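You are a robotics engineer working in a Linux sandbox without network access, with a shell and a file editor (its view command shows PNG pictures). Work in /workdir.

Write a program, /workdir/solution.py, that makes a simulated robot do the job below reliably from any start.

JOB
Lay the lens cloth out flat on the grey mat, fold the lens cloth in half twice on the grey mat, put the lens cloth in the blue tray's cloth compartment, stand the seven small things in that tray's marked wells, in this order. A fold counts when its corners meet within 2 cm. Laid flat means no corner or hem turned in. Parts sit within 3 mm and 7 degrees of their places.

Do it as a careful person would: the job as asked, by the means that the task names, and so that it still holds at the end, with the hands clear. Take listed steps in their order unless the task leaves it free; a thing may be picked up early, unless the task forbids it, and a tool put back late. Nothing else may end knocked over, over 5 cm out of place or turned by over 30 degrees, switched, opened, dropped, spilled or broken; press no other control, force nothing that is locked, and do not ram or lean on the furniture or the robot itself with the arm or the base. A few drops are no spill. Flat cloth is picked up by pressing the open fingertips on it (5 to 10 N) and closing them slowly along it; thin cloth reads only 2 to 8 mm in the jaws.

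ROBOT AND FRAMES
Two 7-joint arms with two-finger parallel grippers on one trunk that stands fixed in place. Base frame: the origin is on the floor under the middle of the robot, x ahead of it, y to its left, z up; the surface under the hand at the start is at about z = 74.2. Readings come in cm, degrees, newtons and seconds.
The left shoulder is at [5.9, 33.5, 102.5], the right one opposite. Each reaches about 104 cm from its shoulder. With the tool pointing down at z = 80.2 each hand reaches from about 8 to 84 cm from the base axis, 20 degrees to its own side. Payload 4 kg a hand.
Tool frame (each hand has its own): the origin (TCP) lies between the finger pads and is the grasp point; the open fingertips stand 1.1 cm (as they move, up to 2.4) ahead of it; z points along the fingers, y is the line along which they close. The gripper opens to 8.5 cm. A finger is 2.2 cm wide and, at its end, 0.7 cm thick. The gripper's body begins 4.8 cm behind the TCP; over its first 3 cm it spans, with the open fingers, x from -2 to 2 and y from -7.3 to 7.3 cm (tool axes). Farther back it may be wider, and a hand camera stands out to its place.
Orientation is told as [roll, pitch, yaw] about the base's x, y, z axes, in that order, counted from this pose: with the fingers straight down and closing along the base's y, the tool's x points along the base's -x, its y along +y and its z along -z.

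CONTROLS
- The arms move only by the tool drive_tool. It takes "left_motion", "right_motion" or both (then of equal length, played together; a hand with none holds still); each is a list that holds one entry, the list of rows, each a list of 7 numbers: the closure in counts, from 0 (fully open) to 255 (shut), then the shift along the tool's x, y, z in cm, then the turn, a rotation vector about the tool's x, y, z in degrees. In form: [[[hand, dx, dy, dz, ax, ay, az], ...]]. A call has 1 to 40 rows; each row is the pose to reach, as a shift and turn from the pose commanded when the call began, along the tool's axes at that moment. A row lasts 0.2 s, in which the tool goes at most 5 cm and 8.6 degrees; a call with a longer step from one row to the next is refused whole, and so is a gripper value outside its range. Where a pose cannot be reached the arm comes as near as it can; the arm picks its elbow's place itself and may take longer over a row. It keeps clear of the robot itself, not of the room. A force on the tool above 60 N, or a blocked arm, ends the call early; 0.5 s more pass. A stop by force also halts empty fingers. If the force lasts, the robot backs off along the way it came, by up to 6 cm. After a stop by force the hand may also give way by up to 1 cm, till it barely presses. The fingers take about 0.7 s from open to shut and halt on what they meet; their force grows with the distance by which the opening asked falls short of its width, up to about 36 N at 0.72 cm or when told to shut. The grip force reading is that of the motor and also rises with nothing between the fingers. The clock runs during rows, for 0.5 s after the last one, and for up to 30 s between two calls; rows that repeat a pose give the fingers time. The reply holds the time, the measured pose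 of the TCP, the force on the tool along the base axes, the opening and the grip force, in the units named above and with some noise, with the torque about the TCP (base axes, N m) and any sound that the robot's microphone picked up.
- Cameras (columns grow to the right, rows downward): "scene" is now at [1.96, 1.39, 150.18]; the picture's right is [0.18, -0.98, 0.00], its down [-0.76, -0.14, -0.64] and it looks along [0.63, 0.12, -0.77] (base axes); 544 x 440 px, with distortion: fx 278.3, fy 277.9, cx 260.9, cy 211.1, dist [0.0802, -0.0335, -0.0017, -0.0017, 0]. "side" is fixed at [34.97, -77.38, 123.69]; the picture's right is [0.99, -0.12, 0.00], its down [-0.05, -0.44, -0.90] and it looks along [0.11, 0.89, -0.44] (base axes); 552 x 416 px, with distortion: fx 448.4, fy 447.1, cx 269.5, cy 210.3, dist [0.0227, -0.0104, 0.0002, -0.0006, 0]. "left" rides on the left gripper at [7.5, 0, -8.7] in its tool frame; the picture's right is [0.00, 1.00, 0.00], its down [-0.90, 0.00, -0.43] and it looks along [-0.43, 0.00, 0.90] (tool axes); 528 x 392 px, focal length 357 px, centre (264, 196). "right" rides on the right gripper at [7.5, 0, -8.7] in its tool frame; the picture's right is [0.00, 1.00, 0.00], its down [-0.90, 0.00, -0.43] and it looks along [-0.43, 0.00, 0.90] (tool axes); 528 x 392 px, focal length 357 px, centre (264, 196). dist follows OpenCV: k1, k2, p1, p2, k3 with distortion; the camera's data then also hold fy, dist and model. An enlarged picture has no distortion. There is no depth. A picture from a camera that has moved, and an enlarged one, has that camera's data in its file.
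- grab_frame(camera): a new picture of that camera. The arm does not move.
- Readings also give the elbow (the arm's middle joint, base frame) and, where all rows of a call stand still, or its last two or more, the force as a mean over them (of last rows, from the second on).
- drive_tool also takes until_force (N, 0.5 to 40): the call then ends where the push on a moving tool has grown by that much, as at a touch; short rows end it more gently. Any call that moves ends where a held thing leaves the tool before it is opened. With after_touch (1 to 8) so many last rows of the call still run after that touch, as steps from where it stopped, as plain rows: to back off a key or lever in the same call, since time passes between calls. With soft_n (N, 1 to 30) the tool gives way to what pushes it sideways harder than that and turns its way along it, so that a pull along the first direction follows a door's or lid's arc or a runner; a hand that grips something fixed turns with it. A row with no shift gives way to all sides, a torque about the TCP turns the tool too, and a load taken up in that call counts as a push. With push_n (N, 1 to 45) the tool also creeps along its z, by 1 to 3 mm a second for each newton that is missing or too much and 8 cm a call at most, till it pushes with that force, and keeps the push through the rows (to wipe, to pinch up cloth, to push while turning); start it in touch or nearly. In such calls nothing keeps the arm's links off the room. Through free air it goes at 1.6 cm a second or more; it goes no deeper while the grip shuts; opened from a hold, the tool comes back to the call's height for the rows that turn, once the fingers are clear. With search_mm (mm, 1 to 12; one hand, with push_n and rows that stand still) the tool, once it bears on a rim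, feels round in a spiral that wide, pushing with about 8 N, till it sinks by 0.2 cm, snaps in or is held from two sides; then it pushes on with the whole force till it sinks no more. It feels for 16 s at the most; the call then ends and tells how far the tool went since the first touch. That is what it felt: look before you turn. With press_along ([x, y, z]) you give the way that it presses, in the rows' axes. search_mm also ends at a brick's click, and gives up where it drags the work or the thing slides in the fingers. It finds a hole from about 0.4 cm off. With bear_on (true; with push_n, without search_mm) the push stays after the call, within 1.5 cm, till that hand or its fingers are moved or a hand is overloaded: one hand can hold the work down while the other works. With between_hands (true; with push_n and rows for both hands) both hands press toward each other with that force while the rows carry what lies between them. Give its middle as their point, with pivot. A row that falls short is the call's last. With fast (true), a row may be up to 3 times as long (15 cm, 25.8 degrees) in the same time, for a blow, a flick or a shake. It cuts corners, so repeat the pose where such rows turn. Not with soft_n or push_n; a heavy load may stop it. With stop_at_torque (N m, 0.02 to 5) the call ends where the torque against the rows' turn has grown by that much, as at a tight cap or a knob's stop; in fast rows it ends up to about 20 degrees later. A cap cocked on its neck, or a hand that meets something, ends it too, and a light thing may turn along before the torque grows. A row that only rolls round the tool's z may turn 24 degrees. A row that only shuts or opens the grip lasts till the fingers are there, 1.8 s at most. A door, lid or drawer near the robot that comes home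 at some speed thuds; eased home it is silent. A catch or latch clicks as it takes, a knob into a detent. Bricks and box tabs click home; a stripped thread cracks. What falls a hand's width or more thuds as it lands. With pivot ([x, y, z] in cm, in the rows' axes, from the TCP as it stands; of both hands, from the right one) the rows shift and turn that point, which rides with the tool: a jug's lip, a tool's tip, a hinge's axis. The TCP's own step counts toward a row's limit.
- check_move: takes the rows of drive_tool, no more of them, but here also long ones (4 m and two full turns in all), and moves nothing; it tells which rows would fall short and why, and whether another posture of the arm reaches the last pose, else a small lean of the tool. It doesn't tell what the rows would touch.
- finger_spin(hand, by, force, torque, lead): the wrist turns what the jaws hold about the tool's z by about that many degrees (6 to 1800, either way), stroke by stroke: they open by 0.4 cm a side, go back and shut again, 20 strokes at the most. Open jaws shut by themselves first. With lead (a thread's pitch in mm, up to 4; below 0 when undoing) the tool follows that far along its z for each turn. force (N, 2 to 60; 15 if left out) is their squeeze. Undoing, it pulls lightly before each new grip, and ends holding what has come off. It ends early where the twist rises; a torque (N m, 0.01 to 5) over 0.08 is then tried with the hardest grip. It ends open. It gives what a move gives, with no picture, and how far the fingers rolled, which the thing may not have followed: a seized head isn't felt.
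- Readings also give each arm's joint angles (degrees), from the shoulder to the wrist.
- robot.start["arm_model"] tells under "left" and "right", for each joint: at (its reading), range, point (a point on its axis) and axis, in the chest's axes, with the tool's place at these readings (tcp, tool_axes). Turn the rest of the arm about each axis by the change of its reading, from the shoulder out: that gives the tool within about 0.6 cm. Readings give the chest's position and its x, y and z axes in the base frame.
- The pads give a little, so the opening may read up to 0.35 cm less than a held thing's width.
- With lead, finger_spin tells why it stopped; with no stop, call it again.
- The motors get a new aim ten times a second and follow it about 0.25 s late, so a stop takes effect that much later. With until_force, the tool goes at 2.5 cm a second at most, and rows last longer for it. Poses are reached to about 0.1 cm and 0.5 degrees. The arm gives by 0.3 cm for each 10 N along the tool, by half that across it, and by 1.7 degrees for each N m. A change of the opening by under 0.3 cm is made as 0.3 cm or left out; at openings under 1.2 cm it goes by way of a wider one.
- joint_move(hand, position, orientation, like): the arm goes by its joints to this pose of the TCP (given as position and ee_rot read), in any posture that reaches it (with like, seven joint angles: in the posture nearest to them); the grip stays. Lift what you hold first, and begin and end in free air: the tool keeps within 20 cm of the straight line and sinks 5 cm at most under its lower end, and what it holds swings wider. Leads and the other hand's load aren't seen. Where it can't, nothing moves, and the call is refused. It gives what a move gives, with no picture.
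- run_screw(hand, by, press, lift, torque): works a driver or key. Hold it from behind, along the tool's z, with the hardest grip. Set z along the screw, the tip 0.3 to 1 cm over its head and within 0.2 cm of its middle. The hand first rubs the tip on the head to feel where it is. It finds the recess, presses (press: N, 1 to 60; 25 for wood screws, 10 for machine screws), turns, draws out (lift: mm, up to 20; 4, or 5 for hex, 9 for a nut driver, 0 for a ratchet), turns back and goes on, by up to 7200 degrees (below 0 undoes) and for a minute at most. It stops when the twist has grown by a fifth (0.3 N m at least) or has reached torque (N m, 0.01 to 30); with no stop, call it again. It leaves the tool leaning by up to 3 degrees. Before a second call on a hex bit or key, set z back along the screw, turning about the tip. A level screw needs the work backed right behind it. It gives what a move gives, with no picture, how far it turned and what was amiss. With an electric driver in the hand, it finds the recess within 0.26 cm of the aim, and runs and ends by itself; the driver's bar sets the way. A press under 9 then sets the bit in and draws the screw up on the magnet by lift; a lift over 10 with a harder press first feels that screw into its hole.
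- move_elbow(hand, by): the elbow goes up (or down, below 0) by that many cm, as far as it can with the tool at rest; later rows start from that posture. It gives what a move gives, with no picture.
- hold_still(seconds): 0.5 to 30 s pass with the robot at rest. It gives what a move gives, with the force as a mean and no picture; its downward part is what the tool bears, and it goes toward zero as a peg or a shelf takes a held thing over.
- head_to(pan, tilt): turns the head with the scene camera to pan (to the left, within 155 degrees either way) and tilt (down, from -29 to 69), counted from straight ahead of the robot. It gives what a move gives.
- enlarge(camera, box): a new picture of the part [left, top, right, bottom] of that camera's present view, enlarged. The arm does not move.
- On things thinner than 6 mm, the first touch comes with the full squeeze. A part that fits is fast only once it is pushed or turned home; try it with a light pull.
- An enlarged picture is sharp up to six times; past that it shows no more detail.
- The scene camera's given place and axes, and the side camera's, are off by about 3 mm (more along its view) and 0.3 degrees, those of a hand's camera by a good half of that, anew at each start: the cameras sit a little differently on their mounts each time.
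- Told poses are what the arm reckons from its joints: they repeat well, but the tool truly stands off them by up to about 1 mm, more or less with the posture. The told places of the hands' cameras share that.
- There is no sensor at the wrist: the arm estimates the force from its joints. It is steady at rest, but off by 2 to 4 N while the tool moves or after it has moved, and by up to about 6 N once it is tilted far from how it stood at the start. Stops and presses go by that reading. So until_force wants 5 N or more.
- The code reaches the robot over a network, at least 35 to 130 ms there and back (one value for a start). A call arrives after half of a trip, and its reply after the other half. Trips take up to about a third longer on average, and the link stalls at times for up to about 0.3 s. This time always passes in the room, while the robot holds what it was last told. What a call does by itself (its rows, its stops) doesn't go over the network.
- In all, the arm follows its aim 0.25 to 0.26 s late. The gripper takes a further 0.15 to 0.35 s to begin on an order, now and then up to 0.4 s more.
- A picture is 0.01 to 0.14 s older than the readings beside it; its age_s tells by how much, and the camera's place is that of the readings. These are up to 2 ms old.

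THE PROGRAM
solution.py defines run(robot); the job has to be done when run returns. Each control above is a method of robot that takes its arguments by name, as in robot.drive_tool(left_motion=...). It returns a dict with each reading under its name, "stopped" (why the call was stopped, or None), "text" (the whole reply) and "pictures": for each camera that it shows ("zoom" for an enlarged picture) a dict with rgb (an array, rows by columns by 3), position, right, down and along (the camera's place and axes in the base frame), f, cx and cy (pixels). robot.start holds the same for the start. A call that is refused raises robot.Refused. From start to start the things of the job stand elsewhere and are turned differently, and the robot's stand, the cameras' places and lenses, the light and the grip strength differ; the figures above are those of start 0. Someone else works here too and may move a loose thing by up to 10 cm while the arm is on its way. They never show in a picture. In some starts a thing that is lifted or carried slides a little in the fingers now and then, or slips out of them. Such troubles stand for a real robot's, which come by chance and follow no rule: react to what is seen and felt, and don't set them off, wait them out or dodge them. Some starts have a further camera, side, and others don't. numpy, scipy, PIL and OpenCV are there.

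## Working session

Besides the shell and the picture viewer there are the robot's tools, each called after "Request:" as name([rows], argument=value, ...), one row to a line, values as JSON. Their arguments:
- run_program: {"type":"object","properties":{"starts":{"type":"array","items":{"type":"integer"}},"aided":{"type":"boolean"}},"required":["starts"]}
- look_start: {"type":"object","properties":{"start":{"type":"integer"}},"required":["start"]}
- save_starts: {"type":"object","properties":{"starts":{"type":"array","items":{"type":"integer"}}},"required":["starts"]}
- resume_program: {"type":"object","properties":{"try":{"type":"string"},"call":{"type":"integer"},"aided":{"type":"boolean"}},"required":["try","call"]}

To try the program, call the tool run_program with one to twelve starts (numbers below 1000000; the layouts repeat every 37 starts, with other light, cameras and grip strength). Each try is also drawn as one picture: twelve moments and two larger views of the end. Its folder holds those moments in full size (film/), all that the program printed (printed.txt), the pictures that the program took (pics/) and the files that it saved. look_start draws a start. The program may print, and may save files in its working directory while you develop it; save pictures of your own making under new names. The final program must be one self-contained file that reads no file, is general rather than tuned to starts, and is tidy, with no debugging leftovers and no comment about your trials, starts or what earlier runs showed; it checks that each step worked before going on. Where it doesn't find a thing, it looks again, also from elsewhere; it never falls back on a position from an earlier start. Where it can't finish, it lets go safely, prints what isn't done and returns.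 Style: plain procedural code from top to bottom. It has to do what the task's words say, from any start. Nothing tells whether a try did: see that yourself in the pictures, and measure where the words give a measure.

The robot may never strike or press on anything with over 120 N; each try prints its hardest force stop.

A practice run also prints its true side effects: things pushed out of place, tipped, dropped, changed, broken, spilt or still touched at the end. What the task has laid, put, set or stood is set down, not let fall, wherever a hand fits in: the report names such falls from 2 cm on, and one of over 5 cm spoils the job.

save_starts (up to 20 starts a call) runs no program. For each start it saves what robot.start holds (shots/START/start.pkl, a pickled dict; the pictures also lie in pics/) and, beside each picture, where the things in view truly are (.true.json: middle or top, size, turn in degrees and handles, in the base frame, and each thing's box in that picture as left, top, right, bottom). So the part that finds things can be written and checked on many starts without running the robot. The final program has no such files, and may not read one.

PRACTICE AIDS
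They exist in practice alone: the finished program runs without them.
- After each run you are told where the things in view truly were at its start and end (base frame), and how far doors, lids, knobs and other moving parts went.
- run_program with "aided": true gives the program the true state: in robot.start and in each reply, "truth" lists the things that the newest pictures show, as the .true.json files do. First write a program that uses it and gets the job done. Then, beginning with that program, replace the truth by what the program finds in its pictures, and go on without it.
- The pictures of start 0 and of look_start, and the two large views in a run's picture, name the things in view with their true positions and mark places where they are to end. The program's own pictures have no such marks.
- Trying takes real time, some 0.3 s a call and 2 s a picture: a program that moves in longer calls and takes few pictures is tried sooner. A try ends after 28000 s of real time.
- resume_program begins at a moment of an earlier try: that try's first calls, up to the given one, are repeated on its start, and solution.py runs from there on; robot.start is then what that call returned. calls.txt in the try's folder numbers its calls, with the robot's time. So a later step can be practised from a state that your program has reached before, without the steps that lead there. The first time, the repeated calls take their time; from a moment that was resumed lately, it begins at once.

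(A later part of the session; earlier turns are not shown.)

Request:
run_program(starts=[20,57,94,131,8,45,13,50,9,3,40,28], aided=true)

```text
start 20: the program ran to its end; ended at 553 s after 256 calls; force stops 0; side effects: none; picture: runs/041_start20/film.png
truly, at the start (base frame, cm): lens cloth middle [68.3, 29.1, 75.4], its own corners [[69.2, 37.8, 74.1], [71.5, 31.1, 74.1], [73.3, 15.0, 74.1], [61.5, 28.8, 74.1]], 26% lying open; grey mat top [56.5, -5.5, 74.2], turned -90.0 degrees; blue tray's cloth compartment top [49.8, -37.5, 74.4], turned -90.0 degrees; air blower middle [55.3, 45.1, 79.2], turned 89.0 degrees; lens fluid bottle middle [50.8, 30.9, 78.6], turned 178.0 degrees; swab tube middle [50.7, 18.3, 78.5], turned -124.0 degrees; pen torch middle [46.5, 24.1, 78.1], turned -87.0 degrees; lens brush middle [37.6, 19.1, 78.4], turned -90.0 degrees; cover glass box middle [51.7, 25.6, 76.5], turned 21.0 degrees; cover glass box middle [43.1, 31.8, 76.5], turned 26.0 degrees; lens care tray middle [55.0, -37.5, 75.7], turned -90.0 degrees
truly, at the end (base frame, cm): lens cloth middle [52.2, -5.1, 74.8], its own corners [[58.4, -12.7, 74.6], [58.6, -11.0, 74.3], [57.0, -13.4, 74.8], [59.1, -11.3, 75.5]], 26% lying open; grey mat top [56.5, -5.5, 74.2], turned -90.0 degrees; blue tray's cloth compartment top [49.8, -37.5, 74.4], turned -90.0 degrees; air blower middle [55.3, 45.1, 79.2], turned 89.0 degrees; lens fluid bottle middle [50.8, 30.9, 78.6], turned 178.0 degrees; swab tube middle [50.7, 18.3, 78.5], turned -124.0 degrees; pen torch middle [46.5, 24.1, 78.1], turned -87.0 degrees; lens brush middle [37.6, 19.1, 78.4], turned -90.0 degrees; cover glass box middle [51.7, 25.6, 76.5], turned 21.0 degrees; cover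 glass box middle [43.1, 31.8, 76.5], turned 26.0 degrees; lens care tray middle [55.0, -37.5, 75.7], turned -90.0 degrees

start 57: the program ran to its end; ended at 465 s after 223 calls; force stops 0; side effects: none; picture: runs/041_start57/film.png
truly, at the start (base frame, cm): lens cloth middle [68.3, 29.1, 75.4], its own corners [[69.2, 37.8, 74.1], [71.5, 31.1, 74.1], [73.3, 15.0, 74.1], [61.5, 28.8, 74.1]], 26% lying open; grey mat top [56.5, -5.5, 74.2], turned -90.0 degrees; blue tray's cloth compartment top [49.8, -37.5, 74.4], turned -90.0 degrees; air blower middle [55.3, 45.1, 79.2], turned 89.0 degrees; lens fluid bottle middle [50.8, 30.9, 78.6], turned 178.0 degrees; swab tube middle [50.7, 18.3, 78.5], turned -124.0 degrees; pen torch middle [46.5, 24.1, 78.1], turned -87.0 degrees; lens brush middle [37.6, 19.1, 78.4], turned -90.0 degrees; cover glass box middle [51.7, 25.6, 76.5], turned 21.0 degrees; cover glass box middle [43.1, 31.8, 76.5], turned 26.0 degrees; lens care tray middle [55.0, -37.5, 75.7], turned -90.0 degrees
truly, at the end (base frame, cm): lens cloth middle [50.6, -39.3, 75.9], its own corners [[55.7, -30.6, 74.5], [57.2, -36.3, 74.6], [58.3, -34.5, 74.8], [57.8, -33.4, 75.2]], 22% lying open; grey mat top [56.5, -5.5, 74.2], turned -90.0 degrees; blue tray's cloth compartment top [49.8, -37.5, 74.4], turned -90.0 degrees; air blower middle [55.3, 45.1, 79.2], turned 89.0 degrees; lens fluid bottle middle [50.8, 30.9, 78.6], turned 178.0 degrees; swab tube middle [50.7, 18.3, 78.5], turned -124.0 degrees; pen torch middle [46.5, 24.1, 78.1], turned -87.0 degrees; lens brush middle [37.6, 19.1, 78.4], turned -90.0 degrees; cover glass box middle [51.7, 25.6, 76.5], turned 21.0 degrees; cover glass box middle [43.1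, 31.8, 76.5], turned 26.0 degrees; lens care tray middle [55.0, -37.5, 75.7], turned -90.0 degrees

start 94: the program ran to its end; ended at 552 s after 255 calls; force stops 0; side effects: none; picture: runs/041_start94/film.png
truly, at the start (base frame, cm): lens cloth middle [68.3, 29.1, 75.4], its own corners [[69.2, 37.8, 74.1], [71.5, 31.1, 74.1], [73.3, 15.1, 74.1], [61.5, 28.8, 74.1]], 26% lying open; grey mat top [56.5, -5.5, 74.2], turned -90.0 degrees; blue tray's cloth compartment top [49.8, -37.5, 74.4], turned -90.0 degrees; air blower middle [55.3, 45.1, 79.2], turned 89.0 degrees; lens fluid bottle middle [50.7, 30.9, 78.6], turned 178.0 degrees; swab tube middle [50.7, 18.3, 78.5], turned -124.0 degrees; pen torch middle [46.4, 24.1, 78.1], turned -87.0 degrees; lens brush middle [37.6, 19.1, 78.4], turned -90.0 degrees; cover glass box middle [51.7, 25.6, 76.5], turned 21.0 degrees; cover glass box middle [43.1, 31.8, 76.5], turned 26.0 degrees; lens care tray middle [55.0, -37.5, 75.7], turned -90.0 degrees
truly, at the end (base frame, cm): lens cloth middle [63.5, -4.5, 74.4], its own corners [[77.2, -19.6, 74.3], [75.6, 9.0, 74.1], [50.7, 11.1, 75.2], [48.2, -18.5, 74.3]], 91% lying open; grey mat top [56.5, -5.5, 74.2], turned -90.0 degrees; blue tray's cloth compartment top [49.8, -37.5, 74.4], turned -90.0 degrees; air blower middle [55.3, 45.1, 79.2], turned 89.0 degrees; lens fluid bottle middle [50.7, 30.9, 78.6], turned 178.0 degrees; swab tube middle [50.7, 18.3, 78.5], turned -124.0 degrees; pen torch middle [46.4, 24.1, 78.1], turned -87.0 degrees; lens brush middle [37.6, 19.1, 78.4], turned -90.0 degrees; cover glass box middle [51.7, 25.6, 76.5], turned 21.0 degrees; cover glass box middle [43.1, 31.8, 76.5], turned 26.0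 degrees; lens care tray middle [55.0, -37.5, 75.7], turned -90.0 degrees

start 131: the program ran to its end; ended at 460 s after 229 calls; force stops 0; side effects: none; picture: runs/041_start131/film.png
truly, at the start (base frame, cm): lens cloth middle [68.3, 29.1, 75.4], its own corners [[69.2, 37.8, 74.1], [71.5, 31.1, 74.1], [73.3, 15.0, 74.1], [61.5, 28.8, 74.1]], 26% lying open; grey mat top [56.5, -5.5, 74.2], turned -90.0 degrees; blue tray's cloth compartment top [49.8, -37.5, 74.4], turned -90.0 degrees; air blower middle [55.3, 45.1, 79.2], turned 89.0 degrees; lens fluid bottle middle [50.8, 30.9, 78.6], turned 178.0 degrees; swab tube middle [50.7, 18.3, 78.5], turned -124.0 degrees; pen torch middle [46.5, 24.1, 78.1], turned -87.0 degrees; lens brush middle [37.6, 19.1, 78.4], turned -90.0 degrees; cover glass box middle [51.7, 25.6, 76.5], turned 21.0 degrees; cover glass box middle [43.1, 31.8, 76.5], turned 26.0 degrees; lens care tray middle [55.0, -37.5, 75.7], turned -90.0 degrees
truly, at the end (base frame, cm): lens cloth middle [49.6, -34.6, 75.7], its own corners [[56.9, -27.6, 75.9], [54.7, -28.0, 77.4], [57.8, -36.4, 74.6], [49.2, -27.1, 80.3]], 28% lying open; grey mat top [56.5, -5.5, 74.2], turned -90.0 degrees; blue tray's cloth compartment top [49.8, -37.5, 74.4], turned -90.0 degrees; air blower middle [55.3, 45.1, 79.2], turned 89.0 degrees; lens fluid bottle middle [50.8, 30.9, 78.6], turned 178.0 degrees; swab tube middle [50.7, 18.3, 78.5], turned -124.0 degrees; pen torch middle [46.5, 24.1, 78.1], turned -87.0 degrees; lens brush middle [37.6, 19.1, 78.4], turned -90.0 degrees; cover glass box middle [51.7, 25.6, 76.5], turned 21.0 degrees; cover glass box middle [43.1, 31.8, 76.5], turned 26.0 degrees; lens care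 tray middle [55.0, -37.5, 75.7], turned -90.0 degrees

start 8: the program ran to its end; ended at 619 s after 284 calls; force stops 0; side effects: none; picture: runs/041_start8/film.png
truly, at the start (base frame, cm): lens cloth middle [63.8, 38.0, 75.7], its own corners [[58.8, 47.6, 74.1], [65.6, 41.7, 74.1], [70.0, 25.2, 74.4], [72.3, 36.7, 74.1]], 23% lying open; grey mat top [51.5, 9.5, 74.2], turned -90.0 degrees; blue tray's cloth compartment top [44.8, -22.5, 74.4], turned -90.0 degrees; air blower middle [45.0, 41.5, 79.2], turned -116.0 degrees; lens fluid bottle middle [37.8, 50.3, 78.6], turned 168.0 degrees; swab tube middle [37.3, 64.9, 78.5], turned -61.0 degrees; pen torch middle [38.1, 39.6, 78.1], turned -69.0 degrees; lens brush middle [40.0, 31.8, 78.4], turned -74.0 degrees; cover glass box middle [46.4, 33.5, 76.5], turned 26.0 degrees; cover glass box middle [32.2, 45.1, 76.5], turned 56.0 degrees; lens care tray middle [50.0, -22.5, 75.7], turned -90.0 degrees
truly, at the end (base frame, cm): lens cloth middle [47.3, 9.2, 74.4], its own corners [[32.9, -2.9, 74.3], [59.0, -3.4, 75.3], [61.8, 24.3, 74.3], [32.8, 22.3, 74.3]], 94% lying open; grey mat top [51.5, 9.5, 74.2], turned -90.0 degrees; blue tray's cloth compartment top [44.3, -24.0, 74.4], turned -86.0 degrees; air blower middle [45.0, 41.5, 79.2], turned -116.0 degrees; lens fluid bottle middle [37.8, 50.3, 78.6], turned 168.0 degrees; swab tube middle [37.3, 64.9, 78.5], turned -61.0 degrees; pen torch middle [38.1, 39.6, 78.1], turned -69.0 degrees; lens brush middle [40.0, 31.8, 78.4], turned -74.0 degrees; cover glass box middle [46.4, 33.5, 76.5], turned 26.0 degrees; cover glass box middle [32.2, 45.1, 76.5], turned 56.0 degrees; lens care tray middle [49.5, -23.7,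 75.7], turned -86.0 degrees

start 45: the program ran to its end; ended at 429 s after 205 calls; force stops 0; side effects: none; picture: runs/041_start45/film.png
truly, at the start (base frame, cm): lens cloth middle [63.8, 38.0, 75.7], its own corners [[58.8, 47.6, 74.1], [65.6, 41.7, 74.1], [70.0, 25.2, 74.4], [72.3, 36.7, 74.1]], 23% lying open; grey mat top [51.5, 9.5, 74.2], turned -90.0 degrees; blue tray's cloth compartment top [44.8, -22.5, 74.4], turned -90.0 degrees; air blower middle [45.0, 41.5, 79.2], turned -116.0 degrees; lens fluid bottle middle [37.8, 50.3, 78.6], turned 168.0 degrees; swab tube middle [37.3, 64.9, 78.5], turned -61.0 degrees; pen torch middle [38.1, 39.6, 78.1], turned -69.0 degrees; lens brush middle [40.0, 31.8, 78.4], turned -74.0 degrees; cover glass box middle [46.4, 33.5, 76.5], turned 26.0 degrees; cover glass box middle [32.2, 45.1, 76.5], turned 56.0 degrees; lens care tray middle [50.0, -22.5, 75.7], turned -90.0 degrees
truly, at the end (base frame, cm): lens cloth middle [44.7, -24.0, 75.6], its own corners [[37.7, -16.8, 74.9], [39.0, -18.5, 74.8], [40.2, -15.5, 74.5], [39.5, -16.3, 75.6]], 22% lying open; grey mat top [51.5, 9.5, 74.2], turned -90.0 degrees; blue tray's cloth compartment top [44.8, -22.5, 74.4], turned -90.0 degrees; air blower middle [45.0, 41.5, 79.2], turned -116.0 degrees; lens fluid bottle middle [37.8, 50.3, 78.6], turned 168.0 degrees; swab tube middle [37.3, 64.9, 78.5], turned -61.0 degrees; pen torch middle [38.1, 39.6, 78.1], turned -69.0 degrees; lens brush middle [40.0, 31.8, 78.4], turned -74.0 degrees; cover glass box middle [46.4, 33.5, 76.5], turned 26.0 degrees; cover glass box middle [32.2, 45.1, 76.5], turned 56.0 degrees; lens care tray middle [50.0, -22.5, 75.7], turned -90.0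 degrees

start 13: the program ran to its end; ended at 446 s after 215 calls; force stops 0; side effects: none; picture: runs/041_start13/film.png
truly, at the start (base frame, cm): lens cloth middle [54.5, 2.5, 75.7], its own corners [[54.9, 10.6, 74.1], [57.7, 1.9, 75.3], [55.9, -11.0, 74.3], [59.7, -3.8, 74.1]], 21% lying open; grey mat top [51.5, -25.5, 74.2], turned -90.0 degrees; blue tray's cloth compartment top [44.8, -57.5, 74.4], turned -90.0 degrees; air blower middle [49.5, 12.9, 79.2], turned 113.0 degrees; lens fluid bottle middle [34.7, 18.4, 78.6], turned 114.0 degrees; swab tube middle [41.1, 7.6, 78.5], turned 12.0 degrees; pen torch middle [41.5, 3.3, 78.1], turned -108.0 degrees; lens brush middle [49.7, -2.0, 78.4], turned -58.0 degrees; cover glass box middle [33.9, -2.2, 76.5], turned -66.0 degrees; cover glass box middle [41.9, 22.0, 76.5], turned 45.0 degrees; lens care tray middle [50.0, -57.5, 75.7], turned -90.0 degrees
truly, at the end (base frame, cm): lens cloth middle [44.2, -59.2, 75.6], its own corners [[50.2, -52.9, 74.6], [51.0, -51.4, 74.5], [49.6, -54.5, 74.5], [49.0, -54.0, 74.8]], 23% lying open; grey mat top [51.5, -25.5, 74.2], turned -90.0 degrees; blue tray's cloth compartment top [44.8, -57.5, 74.4], turned -90.0 degrees; air blower middle [49.5, 12.9, 79.2], turned 113.0 degrees; lens fluid bottle middle [34.7, 18.4, 78.6], turned 114.0 degrees; swab tube middle [41.1, 7.6, 78.5], turned 12.0 degrees; pen torch middle [41.5, 3.3, 78.1], turned -108.0 degrees; lens brush middle [49.7, -2.0, 78.4], turned -58.0 degrees; cover glass box middle [33.9, -2.2, 76.5], turned -66.0 degrees; cover glass box middle [41.9, 22.0, 76.5], turned 45.0 degrees; lens care tray middle [50.0, -57.5, 75.7], turned -90.0 degrees

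start 50: the program ran to its end; ended at 414 s after 201 calls; force stops 0; side effects: none; picture: runs/041_start50/film.png
truly, at the start (base frame, cm): lens cloth middle [54.5, 2.5, 75.7], its own corners [[54.9, 10.6, 74.1], [57.7, 1.9, 75.3], [55.9, -11.0, 74.3], [59.7, -3.8, 74.1]], 21% lying open; grey mat top [51.5, -25.5, 74.2], turned -90.0 degrees; blue tray's cloth compartment top [44.8, -57.5, 74.4], turned -90.0 degrees; air blower middle [49.5, 12.9, 79.2], turned 113.0 degrees; lens fluid bottle middle [34.7, 18.4, 78.6], turned 114.0 degrees; swab tube middle [41.1, 7.6, 78.5], turned 12.0 degrees; pen torch middle [41.5, 3.3, 78.1], turned -108.0 degrees; lens brush middle [49.7, -2.0, 78.4], turned -58.0 degrees; cover glass box middle [33.9, -2.2, 76.5], turned -66.0 degrees; cover glass box middle [41.9, 22.0, 76.5], turned 45.0 degrees; lens care tray middle [50.0, -57.5, 75.7], turned -90.0 degrees
truly, at the end (base frame, cm): lens cloth middle [45.0, -57.4, 75.4], its own corners [[50.6, -49.1, 74.5], [51.3, -49.3, 74.5], [51.2, -50.8, 75.8], [50.5, -52.1, 75.0]], 23% lying open; grey mat top [51.5, -25.5, 74.2], turned -90.0 degrees; blue tray's cloth compartment top [44.8, -57.5, 74.4], turned -90.0 degrees; air blower middle [49.5, 12.9, 79.2], turned 113.0 degrees; lens fluid bottle middle [34.7, 18.4, 78.6], turned 114.0 degrees; swab tube middle [41.1, 7.6, 78.5], turned 12.0 degrees; pen torch middle [41.5, 3.3, 78.1], turned -108.0 degrees; lens brush middle [45.6, -4.7, 74.8], turned -61.0 degrees; cover glass box middle [33.9, -2.2, 76.5], turned -66.0 degrees; cover glass box middle [41.9, 22.0, 76.5], turned 45.0 degrees; lens care tray middle [50.0, -57.5, 75.7], turned -90.0 degrees

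start 9: the program ran to its end; ended at 599 s after 270 calls; force stops 1, the hardest at 60 N; side effects: none; picture: runs/041_start9/film.png
truly, at the start (base frame, cm): lens cloth middle [68.7, 18.6, 75.6], its own corners [[68.4, 25.8, 74.1], [70.8, 19.6, 74.1], [71.9, 5.1, 74.1], [64.8, 16.4, 74.8]], 20% lying open; grey mat top [61.5, -15.5, 74.2], turned -90.0 degrees; blue tray's cloth compartment top [54.8, -47.5, 74.4], turned -90.0 degrees; air blower middle [66.2, 33.9, 79.2], turned -101.0 degrees; lens fluid bottle middle [51.5, 14.0, 78.6], turned -3.0 degrees; swab tube middle [57.7, 8.5, 78.5], turned 165.0 degrees; pen torch middle [44.6, 13.5, 78.1], turned -115.0 degrees; lens brush middle [51.8, 7.1, 78.4], turned -67.0 degrees; cover glass box middle [52.9, 31.0, 76.5], turned -164.0 degrees; cover glass box middle [49.9, 22.9, 76.5], turned 85.0 degrees
truly, at the end (base frame, cm): lens cloth middle [59.1, -13.8, 74.5], its own corners [[44.1, -20.0, 75.0], [44.1, -18.8, 75.5], [72.8, -20.6, 75.9], [73.3, -21.5, 75.0]], 50% lying open; grey mat top [61.5, -15.5, 74.2], turned -90.0 degrees; blue tray's cloth compartment top [54.8, -47.5, 74.4], turned -90.0 degrees; air blower middle [66.2, 33.9, 79.2], turned -101.0 degrees; lens fluid bottle middle [51.5, 14.0, 78.6], turned -3.0 degrees; swab tube middle [57.7, 8.5, 78.5], turned 165.0 degrees; pen torch middle [44.6, 13.5, 78.1], turned -115.0 degrees; lens brush middle [51.8, 7.1, 78.4], turned -67.0 degrees; cover glass box middle [52.9, 31.0, 76.5], turned -164.0 degrees; cover glass box middle [49.9, 22.9, 76.5], turned 85.0 degrees; lens care tray middle [60.0, -47.5, 75.7], turned -90.0 degrees

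start 3: the program ran to its end; ended at 513 s after 209 calls; force stops 0; side effects: none; picture: runs/041_start3/film.png
truly, at the start (base frame, cm): lens cloth middle [67.0, 28.2, 75.9], its own corners [[61.4, 36.9, 74.1], [68.5, 30.5, 74.1], [72.9, 15.4, 74.1], [63.7, 25.0, 76.2]], 20% lying open; grey mat top [51.5, -5.5, 74.2], turned -90.0 degrees; blue tray's cloth compartment top [44.8, -37.5, 74.4], turned -90.0 degrees; air blower middle [49.9, 32.1, 79.2], turned -85.0 degrees; lens fluid bottle middle [42.6, 27.9, 78.6], turned -23.0 degrees; swab tube middle [37.2, 18.6, 78.5], turned -102.0 degrees; pen torch middle [35.2, 23.0, 78.1], turned -118.0 degrees; lens brush middle [44.2, 23.0, 78.4], turned -74.0 degrees; cover glass box middle [48.1, 17.1, 76.5], turned -14.0 degrees; cover glass box middle [37.0, 38.6, 76.5], turned 97.0 degrees
truly, at the end (base frame, cm): lens cloth middle [56.8, -5.4, 74.5], its own corners [[71.5, -18.7, 74.3], [69.9, 9.0, 74.3], [41.8, 8.8, 74.6], [43.4, -20.2, 75.0]], 90% lying open; grey mat top [51.5, -5.5, 74.2], turned -90.0 degrees; blue tray's cloth compartment top [44.8, -37.5, 74.4], turned -90.0 degrees; air blower middle [49.9, 32.1, 79.2], turned -85.0 degrees; lens fluid bottle middle [42.6, 27.9, 78.6], turned -23.0 degrees; swab tube middle [37.2, 18.6, 78.5], turned -102.0 degrees; pen torch middle [35.2, 23.0, 78.1], turned -118.0 degrees; lens brush middle [44.2, 23.0, 78.4], turned -74.0 degrees; cover glass box middle [48.1, 17.1, 76.5], turned -14.0 degrees; cover glass box middle [37.0, 38.6, 76.5], turned 97.0 degrees; lens care tray middle [50.0, -37.5, 75.7], turned -90.0 degrees

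start 40: the program ran to its end; ended at 456 s after 220 calls; force stops 0; side effects: none; picture: runs/041_start40/film.png
truly, at the start (base frame, cm): lens cloth middle [67.0, 28.2, 75.9], its own corners [[61.4, 36.9, 74.1], [68.5, 30.5, 74.1], [72.9, 15.4, 74.1], [63.7, 25.0, 76.2]], 20% lying open; grey mat top [51.5, -5.5, 74.2], turned -90.0 degrees; blue tray's cloth compartment top [44.8, -37.5, 74.4], turned -90.0 degrees; air blower middle [49.9, 32.1, 79.2], turned -85.0 degrees; lens fluid bottle middle [42.6, 27.9, 78.6], turned -23.0 degrees; swab tube middle [37.2, 18.6, 78.5], turned -102.0 degrees; pen torch middle [35.2, 23.0, 78.1], turned -118.0 degrees; lens brush middle [44.2, 23.0, 78.4], turned -74.0 degrees; cover glass box middle [48.1, 17.1, 76.5], turned -14.0 degrees; cover glass box middle [37.0, 38.6, 76.5], turned 97.0 degrees
truly, at the end (base frame, cm): lens cloth middle [44.5, -39.8, 75.9], its own corners [[51.4, -32.9, 74.5], [48.2, -34.2, 74.5], [52.1, -34.5, 75.7], [51.5, -32.8, 74.8]], 21% lying open; grey mat top [51.5, -5.5, 74.2], turned -90.0 degrees; blue tray's cloth compartment top [44.8, -37.5, 74.4], turned -90.0 degrees; air blower middle [49.9, 32.1, 79.2], turned -85.0 degrees; lens fluid bottle middle [42.6, 27.9, 78.6], turned -23.0 degrees; swab tube middle [37.2, 18.6, 78.5], turned -102.0 degrees; pen torch middle [35.2, 23.0, 78.1], turned -118.0 degrees; lens brush middle [44.2, 23.0, 78.4], turned -74.0 degrees; cover glass box middle [48.1, 17.1, 76.5], turned -14.0 degrees; cover glass box middle [37.0, 38.6, 76.5], turned 97.0 degrees; lens care tray middle [50.0, -37.5, 75.7], turned -90.0 degrees

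start 28: the program ran to its end; ended at 422 s after 210 calls; force stops 0; side effects: none; picture: runs/041_start28/film.png
truly, at the start (base frame, cm): lens cloth middle [58.3, 39.1, 75.7], its own corners [[55.3, 45.5, 74.1], [60.1, 39.4, 74.1], [64.7, 27.4, 74.1], [55.2, 37.5, 75.8]], 20% lying open; grey mat top [46.5, 4.5, 74.2], turned -90.0 degrees; blue tray's cloth compartment top [39.8, -27.5, 74.4], turned -90.0 degrees; air blower middle [37.2, 45.8, 79.2], turned 10.0 degrees; lens fluid bottle middle [39.1, 38.1, 78.6], turned 106.0 degrees; swab tube middle [40.8, 55.6, 78.5], turned 175.0 degrees; pen torch middle [28.8, 30.1, 78.1], turned -99.0 degrees; lens brush middle [41.1, 31.4, 78.4], turned -61.0 degrees; cover glass box middle [30.0, 53.2, 76.5], turned -69.0 degrees; cover glass box middle [30.0, 35.5, 76.5], turned -134.0 degrees
truly, at the end (base frame, cm): lens cloth middle [40.0, -29.7, 75.2], its own corners [[33.0, -23.3, 75.0], [34.8, -22.9, 75.7], [32.7, -24.3, 74.5], [32.9, -22.9, 74.7]], 23% lying open; grey mat top [46.5, 4.5, 74.2], turned -90.0 degrees; blue tray's cloth compartment top [39.8, -27.5, 74.4], turned -90.0 degrees; air blower middle [37.2, 45.8, 79.2], turned 10.0 degrees; lens fluid bottle middle [39.1, 38.1, 78.6], turned 106.0 degrees; swab tube middle [40.8, 55.6, 78.5], turned 175.0 degrees; pen torch middle [28.8, 30.1, 78.1], turned -99.0 degrees; lens brush middle [41.1, 31.4, 78.4], turned -61.0 degrees; cover glass box middle [30.0, 53.2, 76.5], turned -69.0 degrees; cover glass box middle [30.0, 35.5, 76.5], turned -134.0 degrees; lens care tray middle [45.0, -27.5, 75.7], turned -90.0 degrees
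```

```bash
cd /workdir; for s in 20 57 94 131 8 45 13 50 9 3 40 28; do echo "=== $s"; sed -n '/FLAT/,$p' runs/041_start$s/log.txt | grep -E "FLAT|FOLD|SQUARED|hung f|scooped|TRAY|holding|late|#.*drive" | sed -e 's/^#[0-9]* t=[0-9]* //' -e 's/\[\[/[/; s/\]\]/]/; s/, /,/g' | cut -c1-160; done
```

```text
=== 20
rt=1179 FLAT 7 {'op1': 6.6,'tilt': 35,'lean': 32,'op2': 6.4,'bite': 0.4}
   holding [0.25,0.19]
rt=1249   hung f1 [-0.6,-17.4,78.9],[-0.3,-17.2,79.0],[0.4,12.2,78.6],[0.4,11.0,78.8] pairs 0.36 1.2 XY 29.62
rt=1322 FOLD1 True [-14.4,-5.9,74.3],[-14.3,-5.7,74.4],[14.0,-6.1,75.0],[14.9,-6.1,75.2] pairs 0.22 0.9 XY 29.3
rt=1452 SQUARED [-14.4,-5.9,74.3],[-14.5,-5.3,74.5],[13.9,-6.0,75.2],[13.7,-5.7,75.0] pairs 0.61 0.36 XY 28.41
   holding [0.31,0.28]
rt=1531   hung f2 [-0.7,-6.5,77.6],[-0.8,-4.4,77.9],[2.2,-4.8,77.3],[3.2,-7.0,80.0] pairs 2.1 2.42 XY 4.77
rt=1596 late
=== 57
rt=800 FLAT 6 {'op1': 5.5,'tilt': 35,'lean': 20,'op2': 6.4,'bite': 0.4}
   holding [0.24,0.24]
rt=860   hung f1 [-1.9,-16.7,79.1],[-1.8,-15.3,79.1],[-1.3,14.4,78.4],[-0.8,12.3,75.9] pairs 1.4 2.16 XY 31.1
rt=920 FOLD1 True [-16.8,-6.1,74.6],[-15.2,-5.9,74.5],[12.3,-9.0,75.1],[14.5,-6.3,74.4] pairs 1.61 3.48 XY 31.3
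rt=1006 SQUARED [-16.8,-6.1,74.6],[-16.8,-5.3,74.7],[12.3,-9.0,75.1],[12.0,-8.4,74.6] pairs 0.8 0.67 XY 29.31
   holding [0.19,0.4]
rt=1085   hung f2 [-5.6,-2.7,75.2],[-5.3,-4.3,77.9],[0.4,-6.3,77.5],[-0.2,-5.7,77.7] pairs 1.63 0.85 XY 7.0
rt=1169 FOLD2 True [5.1,-5.7,74.3],[1.9,-7.9,74.4],[2.4,-8.6,74.9],[2.0,-8.4,74.9] pairs 3.94 0.45 XY 4.18
rt=1242 scooped [5.1,-6.0,74.3],[1.9,-7.9,74.4],[2.4,-8.7,75.0],[2.2,-8.2,74.8] pairs 3.77 0.54 XY 3.89
   holding [0.35]
rt=1359 TRAY [-1.0,-25.3,74.5],[0.5,-31.0,74.6],[1.1,-28.1,75.2],[1.6,-29.2,74.8] pairs 5.89 1.21 XY 5.89
=== 94
=== 131
rt=709 FLAT 4 {'op1': 5.5,'tilt': 0,'lean': 32,'op2': 6.4,'bite': 0.4}
   holding [0.25,0.22]
rt=768   hung f1 [-0.4,-13.5,77.6],[-0.5,-14.9,77.6],[2.0,14.4,77.8],[-1.3,14.8,81.8] pairs 1.4 3.32 XY 29.71
rt=834 FOLD1 False [-13.1,-5.4,74.3],[-14.1,-7.6,74.3],[16.1,-2.0,75.2],[15.7,-7.1,74.3] pairs 2.42 5.12 XY 30.75
rt=962 SQUARED [-13.0,-5.4,74.3],[-13.6,-4.4,74.3],[16.0,-1.8,75.3],[15.3,-1.6,74.9] pairs 1.17 0.73 XY 29.73
   holding [0.14,0.29]
rt=1038   hung f2 [2.2,-4.5,77.8],[0.8,-0.2,76.8],[3.3,-3.6,77.8],[2.7,-3.5,78.4] pairs 4.52 0.61 XY 4.52
rt=1119 FOLD2 True [0.4,-4.2,74.5],[1.7,-1.1,74.7],[0.9,-3.2,75.2],[0.2,-2.9,74.9] pairs 3.36 0.76 XY 3.36
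rt=1172 scooped [0.3,-4.4,74.9],[1.7,-1.1,74.6],[0.4,-3.1,75.7],[-0.6,-3.0,75.0] pairs 3.58 1.0 XY 3.58
   holding [0.94]
rt=1277 TRAY [0.4,-22.2,75.9],[-1.8,-22.6,77.4],[-7.3,-21.7,80.3],[1.3,-31.0,74.6] pairs 2.24 12.67 XY 12.67
=== 8
=== 45
rt=615 FLAT 0 {'op1': 5.5,'tilt': 0,'lean': 20,'op2': 6.4,'bite': 0.4}
   holding [0.19,0.19]
rt=674   hung f1 [-0.9,-13.5,77.6],[0.3,-14.2,78.9],[-1.7,15.1,78.0],[-4.8,14.8,77.8] pairs 1.39 3.11 XY 29.43
rt=741 FOLD1 True [14.8,7.0,74.4],[15.0,5.7,74.4],[-13.5,6.3,74.3],[-14.3,7.3,75.1] pairs 1.32 1.28 XY 29.34
rt=858 SQUARED [14.8,7.0,74.4],[14.3,6.4,74.5],[-13.5,6.2,74.3],[-13.9,5.8,75.2] pairs 0.78 0.57 XY 28.73
   holding [0.32,0.26]
rt=938   hung f2 [1.5,7.8,77.2],[1.7,6.2,79.0],[1.7,5.9,77.1],[-1.9,5.7,76.7] pairs 1.61 3.61 XY 4.0
rt=1003 FOLD2 True [5.5,7.4,75.0],[3.7,6.2,74.9],[5.7,5.6,75.5],[5.9,5.5,74.3] pairs 2.16 0.22 XY 2.31
rt=1104 scooped [6.2,7.3,74.7],[5.0,5.4,74.8],[6.4,5.6,75.0],[5.9,5.5,74.3] pairs 2.25 0.51 XY 2.25
   holding [0.58]
rt=1227 TRAY [-13.7,-26.3,74.9],[-12.4,-28.0,74.8],[-11.9,-25.8,75.6],[-11.2,-25.0,74.5] pairs 2.14 1.06 XY 3.23
=== 13
rt=716 FLAT 2 {'op1': 5.5,'tilt': 35,'lean': 32,'op2': 6.4,'bite': 0.4}
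   holding [0.21,0.23]
rt=773   hung f1 [0.3,14.3,79.1],[-0.6,-14.3,77.5],[0.7,-15.2,77.4],[-0.2,13.3,76.5] pairs 28.62 28.51 XY 29.5
rt=837 FOLD1 True [-13.8,-7.5,74.3],[-15.4,-7.1,74.6],[14.9,-5.8,74.7],[13.4,-8.4,74.3] pairs 1.65 3.05 XY 30.43
rt=978 SQUARED [-13.8,-7.5,74.3],[-13.8,-6.8,74.7],[14.9,-5.8,74.8],[14.8,-4.7,74.6] pairs 0.7 1.1 XY 28.85
   holding [0.23,0.23]
rt=1056   hung f2 [0.1,-5.1,76.2],[-1.0,-5.3,78.4],[4.0,-4.1,79.7],[3.2,-1.5,79.7] pairs 1.12 2.72 XY 5.66
rt=1132 FOLD2 False [2.1,-6.0,74.6],[0.4,-6.4,74.3],[0.3,-6.6,74.9],[0.6,-4.4,74.6] pairs 1.75 2.24 XY 2.24
rt=1186 scooped [2.2,-6.0,74.6],[0.4,-6.4,74.3],[0.2,-6.3,75.2],[-0.1,-4.6,74.8] pairs 1.84 1.73 XY 2.69
   holding [0.36]
rt=1315 TRAY [-0.4,-26.0,74.5],[-1.8,-29.1,74.5],[-1.2,-27.5,74.6],[-2.4,-28.6,74.8] pairs 3.4 1.63 XY 3.4
=== 50
rt=732 FLAT 5 {'op1': 6.6,'tilt': 0,'lean': 20,'op2': 6.4,'bite': 0.4}
   holding [0.24,0.28]
rt=792   hung f1 [2.4,-15.1,79.1],[1.7,-15.0,78.8],[1.9,14.5,79.5],[1.9,14.2,78.8] pairs 0.71 0.3 XY 29.6
rt=864 FOLD1 True [-14.5,-5.6,74.4],[-14.5,-5.3,75.6],[15.1,-6.0,74.8],[14.6,-6.3,74.8] pairs 0.3 0.58 XY 29.61
rt=946 SQUARED [-14.5,-5.6,74.5],[-14.7,-5.0,75.4],[15.1,-5.9,75.0],[14.8,-5.3,74.8] pairs 0.63 0.67 XY 29.81
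   holding [0.2,0.28]
rt=1028   hung f2 [-2.0,-6.5,77.7],[-3.2,-5.2,78.3],[2.8,-5.3,76.3],[2.0,-5.2,78.2] pairs 1.77 0.81 XY 6.0
rt=1096 FOLD2 True [-0.2,-6.6,74.4],[-0.7,-6.2,74.3],[1.6,-5.5,75.0],[-0.1,-5.3,74.7] pairs 0.64 1.71 XY 2.4
rt=1197 scooped [-0.0,-6.7,74.3],[-0.7,-6.2,74.3],[2.0,-5.3,74.9],[-0.1,-5.0,74.7] pairs 0.86 2.12 XY 2.85
   holding [0.28]
rt=1317 TRAY [-0.1,-23.8,74.5],[-0.8,-23.6,74.5],[-0.2,-25.3,75.8],[-0.9,-26.6,75.0] pairs 0.73 1.48 XY 3.0
=== 9
rt=1297 FLAT 8 {'op1': 5.5,'tilt': 0,'lean': 20,'op2': 6.4,'bite': 0.4}
   holding [0.24,0.92]
rt=1350   hung f1 [1.6,-15.4,80.4],[1.8,-14.9,76.2],[0.7,13.2,76.1],[-0.2,13.0,79.2] pairs 0.54 0.92 XY 28.61
rt=1412 FOLD1 True [-14.6,-2.6,76.1],[-14.2,-8.5,74.7],[14.1,-6.0,74.3],[14.7,-8.5,75.2] pairs 5.91 2.57 XY 29.89
rt=1545 late
=== 3
=== 40
rt=671 FLAT 1 {'op1': 6.6,'tilt': 0,'lean': 32,'op2': 6.4,'bite': 0.4}
   holding [0.21,0.25]
rt=724   hung f1 [0.9,-15.9,78.2],[1.4,-14.5,78.9],[2.1,14.4,80.5],[1.5,13.6,77.7] pairs 1.49 1.0 XY 30.33
rt=791 FOLD1 False [-14.7,-6.5,74.3],[-13.3,-6.4,74.4],[15.2,-6.6,74.6],[15.3,-4.4,76.5] pairs 1.4 2.2 XY 30.07
rt=992 SQUARED [-14.7,-6.5,74.3],[-13.6,-6.1,74.4],[15.1,-6.6,74.6],[15.3,-5.9,76.0] pairs 1.17 0.73 XY 30.01
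   holding [0.21,0.32]
rt=1069   hung f2 [-2.5,-7.4,78.5],[-1.9,-5.3,78.3],[3.3,-6.6,78.0],[3.4,-5.7,78.3] pairs 2.18 0.91 XY 6.14
rt=1145 FOLD2 True [4.2,-8.7,74.3],[4.8,-6.9,74.3],[5.7,-8.0,74.9],[5.5,-7.1,76.5] pairs 1.9 0.92 XY 2.06
rt=1207 scooped [4.1,-8.8,74.3],[4.8,-6.9,74.3],[5.5,-8.2,74.8],[4.8,-7.3,76.4] pairs 2.02 1.14 XY 2.02
   holding [0.4]
rt=1329 TRAY [-0.0,-27.4,74.5],[-3.2,-28.7,74.5],[0.1,-27.3,74.8],[0.7,-29.0,75.7] pairs 3.45 1.8 XY 3.91
=== 28
rt=717 FLAT 3 {'op1': 6.6,'tilt': 35,'lean': 20,'op2': 6.4,'bite': 0.4}
   holding [0.24,0.24]
rt=776   hung f1 [-0.5,-16.0,79.1],[0.3,-16.7,79.1],[2.5,12.1,76.3],[1.6,13.4,78.9] pairs 1.06 1.58 XY 30.13
rt=847 FOLD1 True [14.7,6.2,74.3],[15.2,5.9,74.4],[-14.9,5.7,74.4],[-14.1,8.2,74.7] pairs 0.58 2.62 XY 30.1
rt=934 SQUARED [14.7,6.2,74.3],[15.1,5.3,74.6],[-14.9,5.6,74.4],[-14.1,5.3,74.8] pairs 0.98 0.85 XY 30.0
   holding [0.29,0.29]
rt=1013   hung f2 [-1.1,5.7,78.2],[1.0,5.4,78.3],[-1.1,5.0,76.7],[-1.9,5.3,78.8] pairs 2.12 0.85 XY 2.9
rt=1096 FOLD2 True [11.7,6.4,74.6],[12.0,5.7,75.3],[12.5,5.9,74.4],[10.0,5.7,75.1] pairs 0.76 2.51 XY 2.51
rt=1151 scooped [11.5,6.5,74.3],[11.9,5.6,75.0],[12.7,6.0,74.3],[10.6,5.8,74.3] pairs 0.98 2.11 XY 2.11
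   holding [0.35]
rt=1289 TRAY [-13.4,-27.8,75.0],[-11.6,-27.3,75.7],[-13.5,-27.4,74.7],[-13.7,-28.8,74.5] pairs 1.84 1.41 XY 2.52
```

```bash
cd /workdir; cat > /tmp/f.py <<'E'
import glob,cv2,numpy as np
rows=[]
for s in (57,131,45,13,50,40,28):
    d='/workdir/runs/041_start%d/'%s; ims=[]
    for f in ('l01','l02','h02','l03','l04'):
        im=cv2.imread(d+f+'.png'); ims.append(cv2.resize(im,(320,238),interpolation=cv2.INTER_AREA) if im is not None else np.zeros((238,320,3),np.uint8))
    cv2.putText(ims[0],str(s),(3,20),0,0.7,(255,255,0),2); rows.append(np.hstack(ims))
cv2.imwrite('/tmp/a.png',np.vstack(rows))
E
python3 /tmp/f.py
```

```text
(no output)
```

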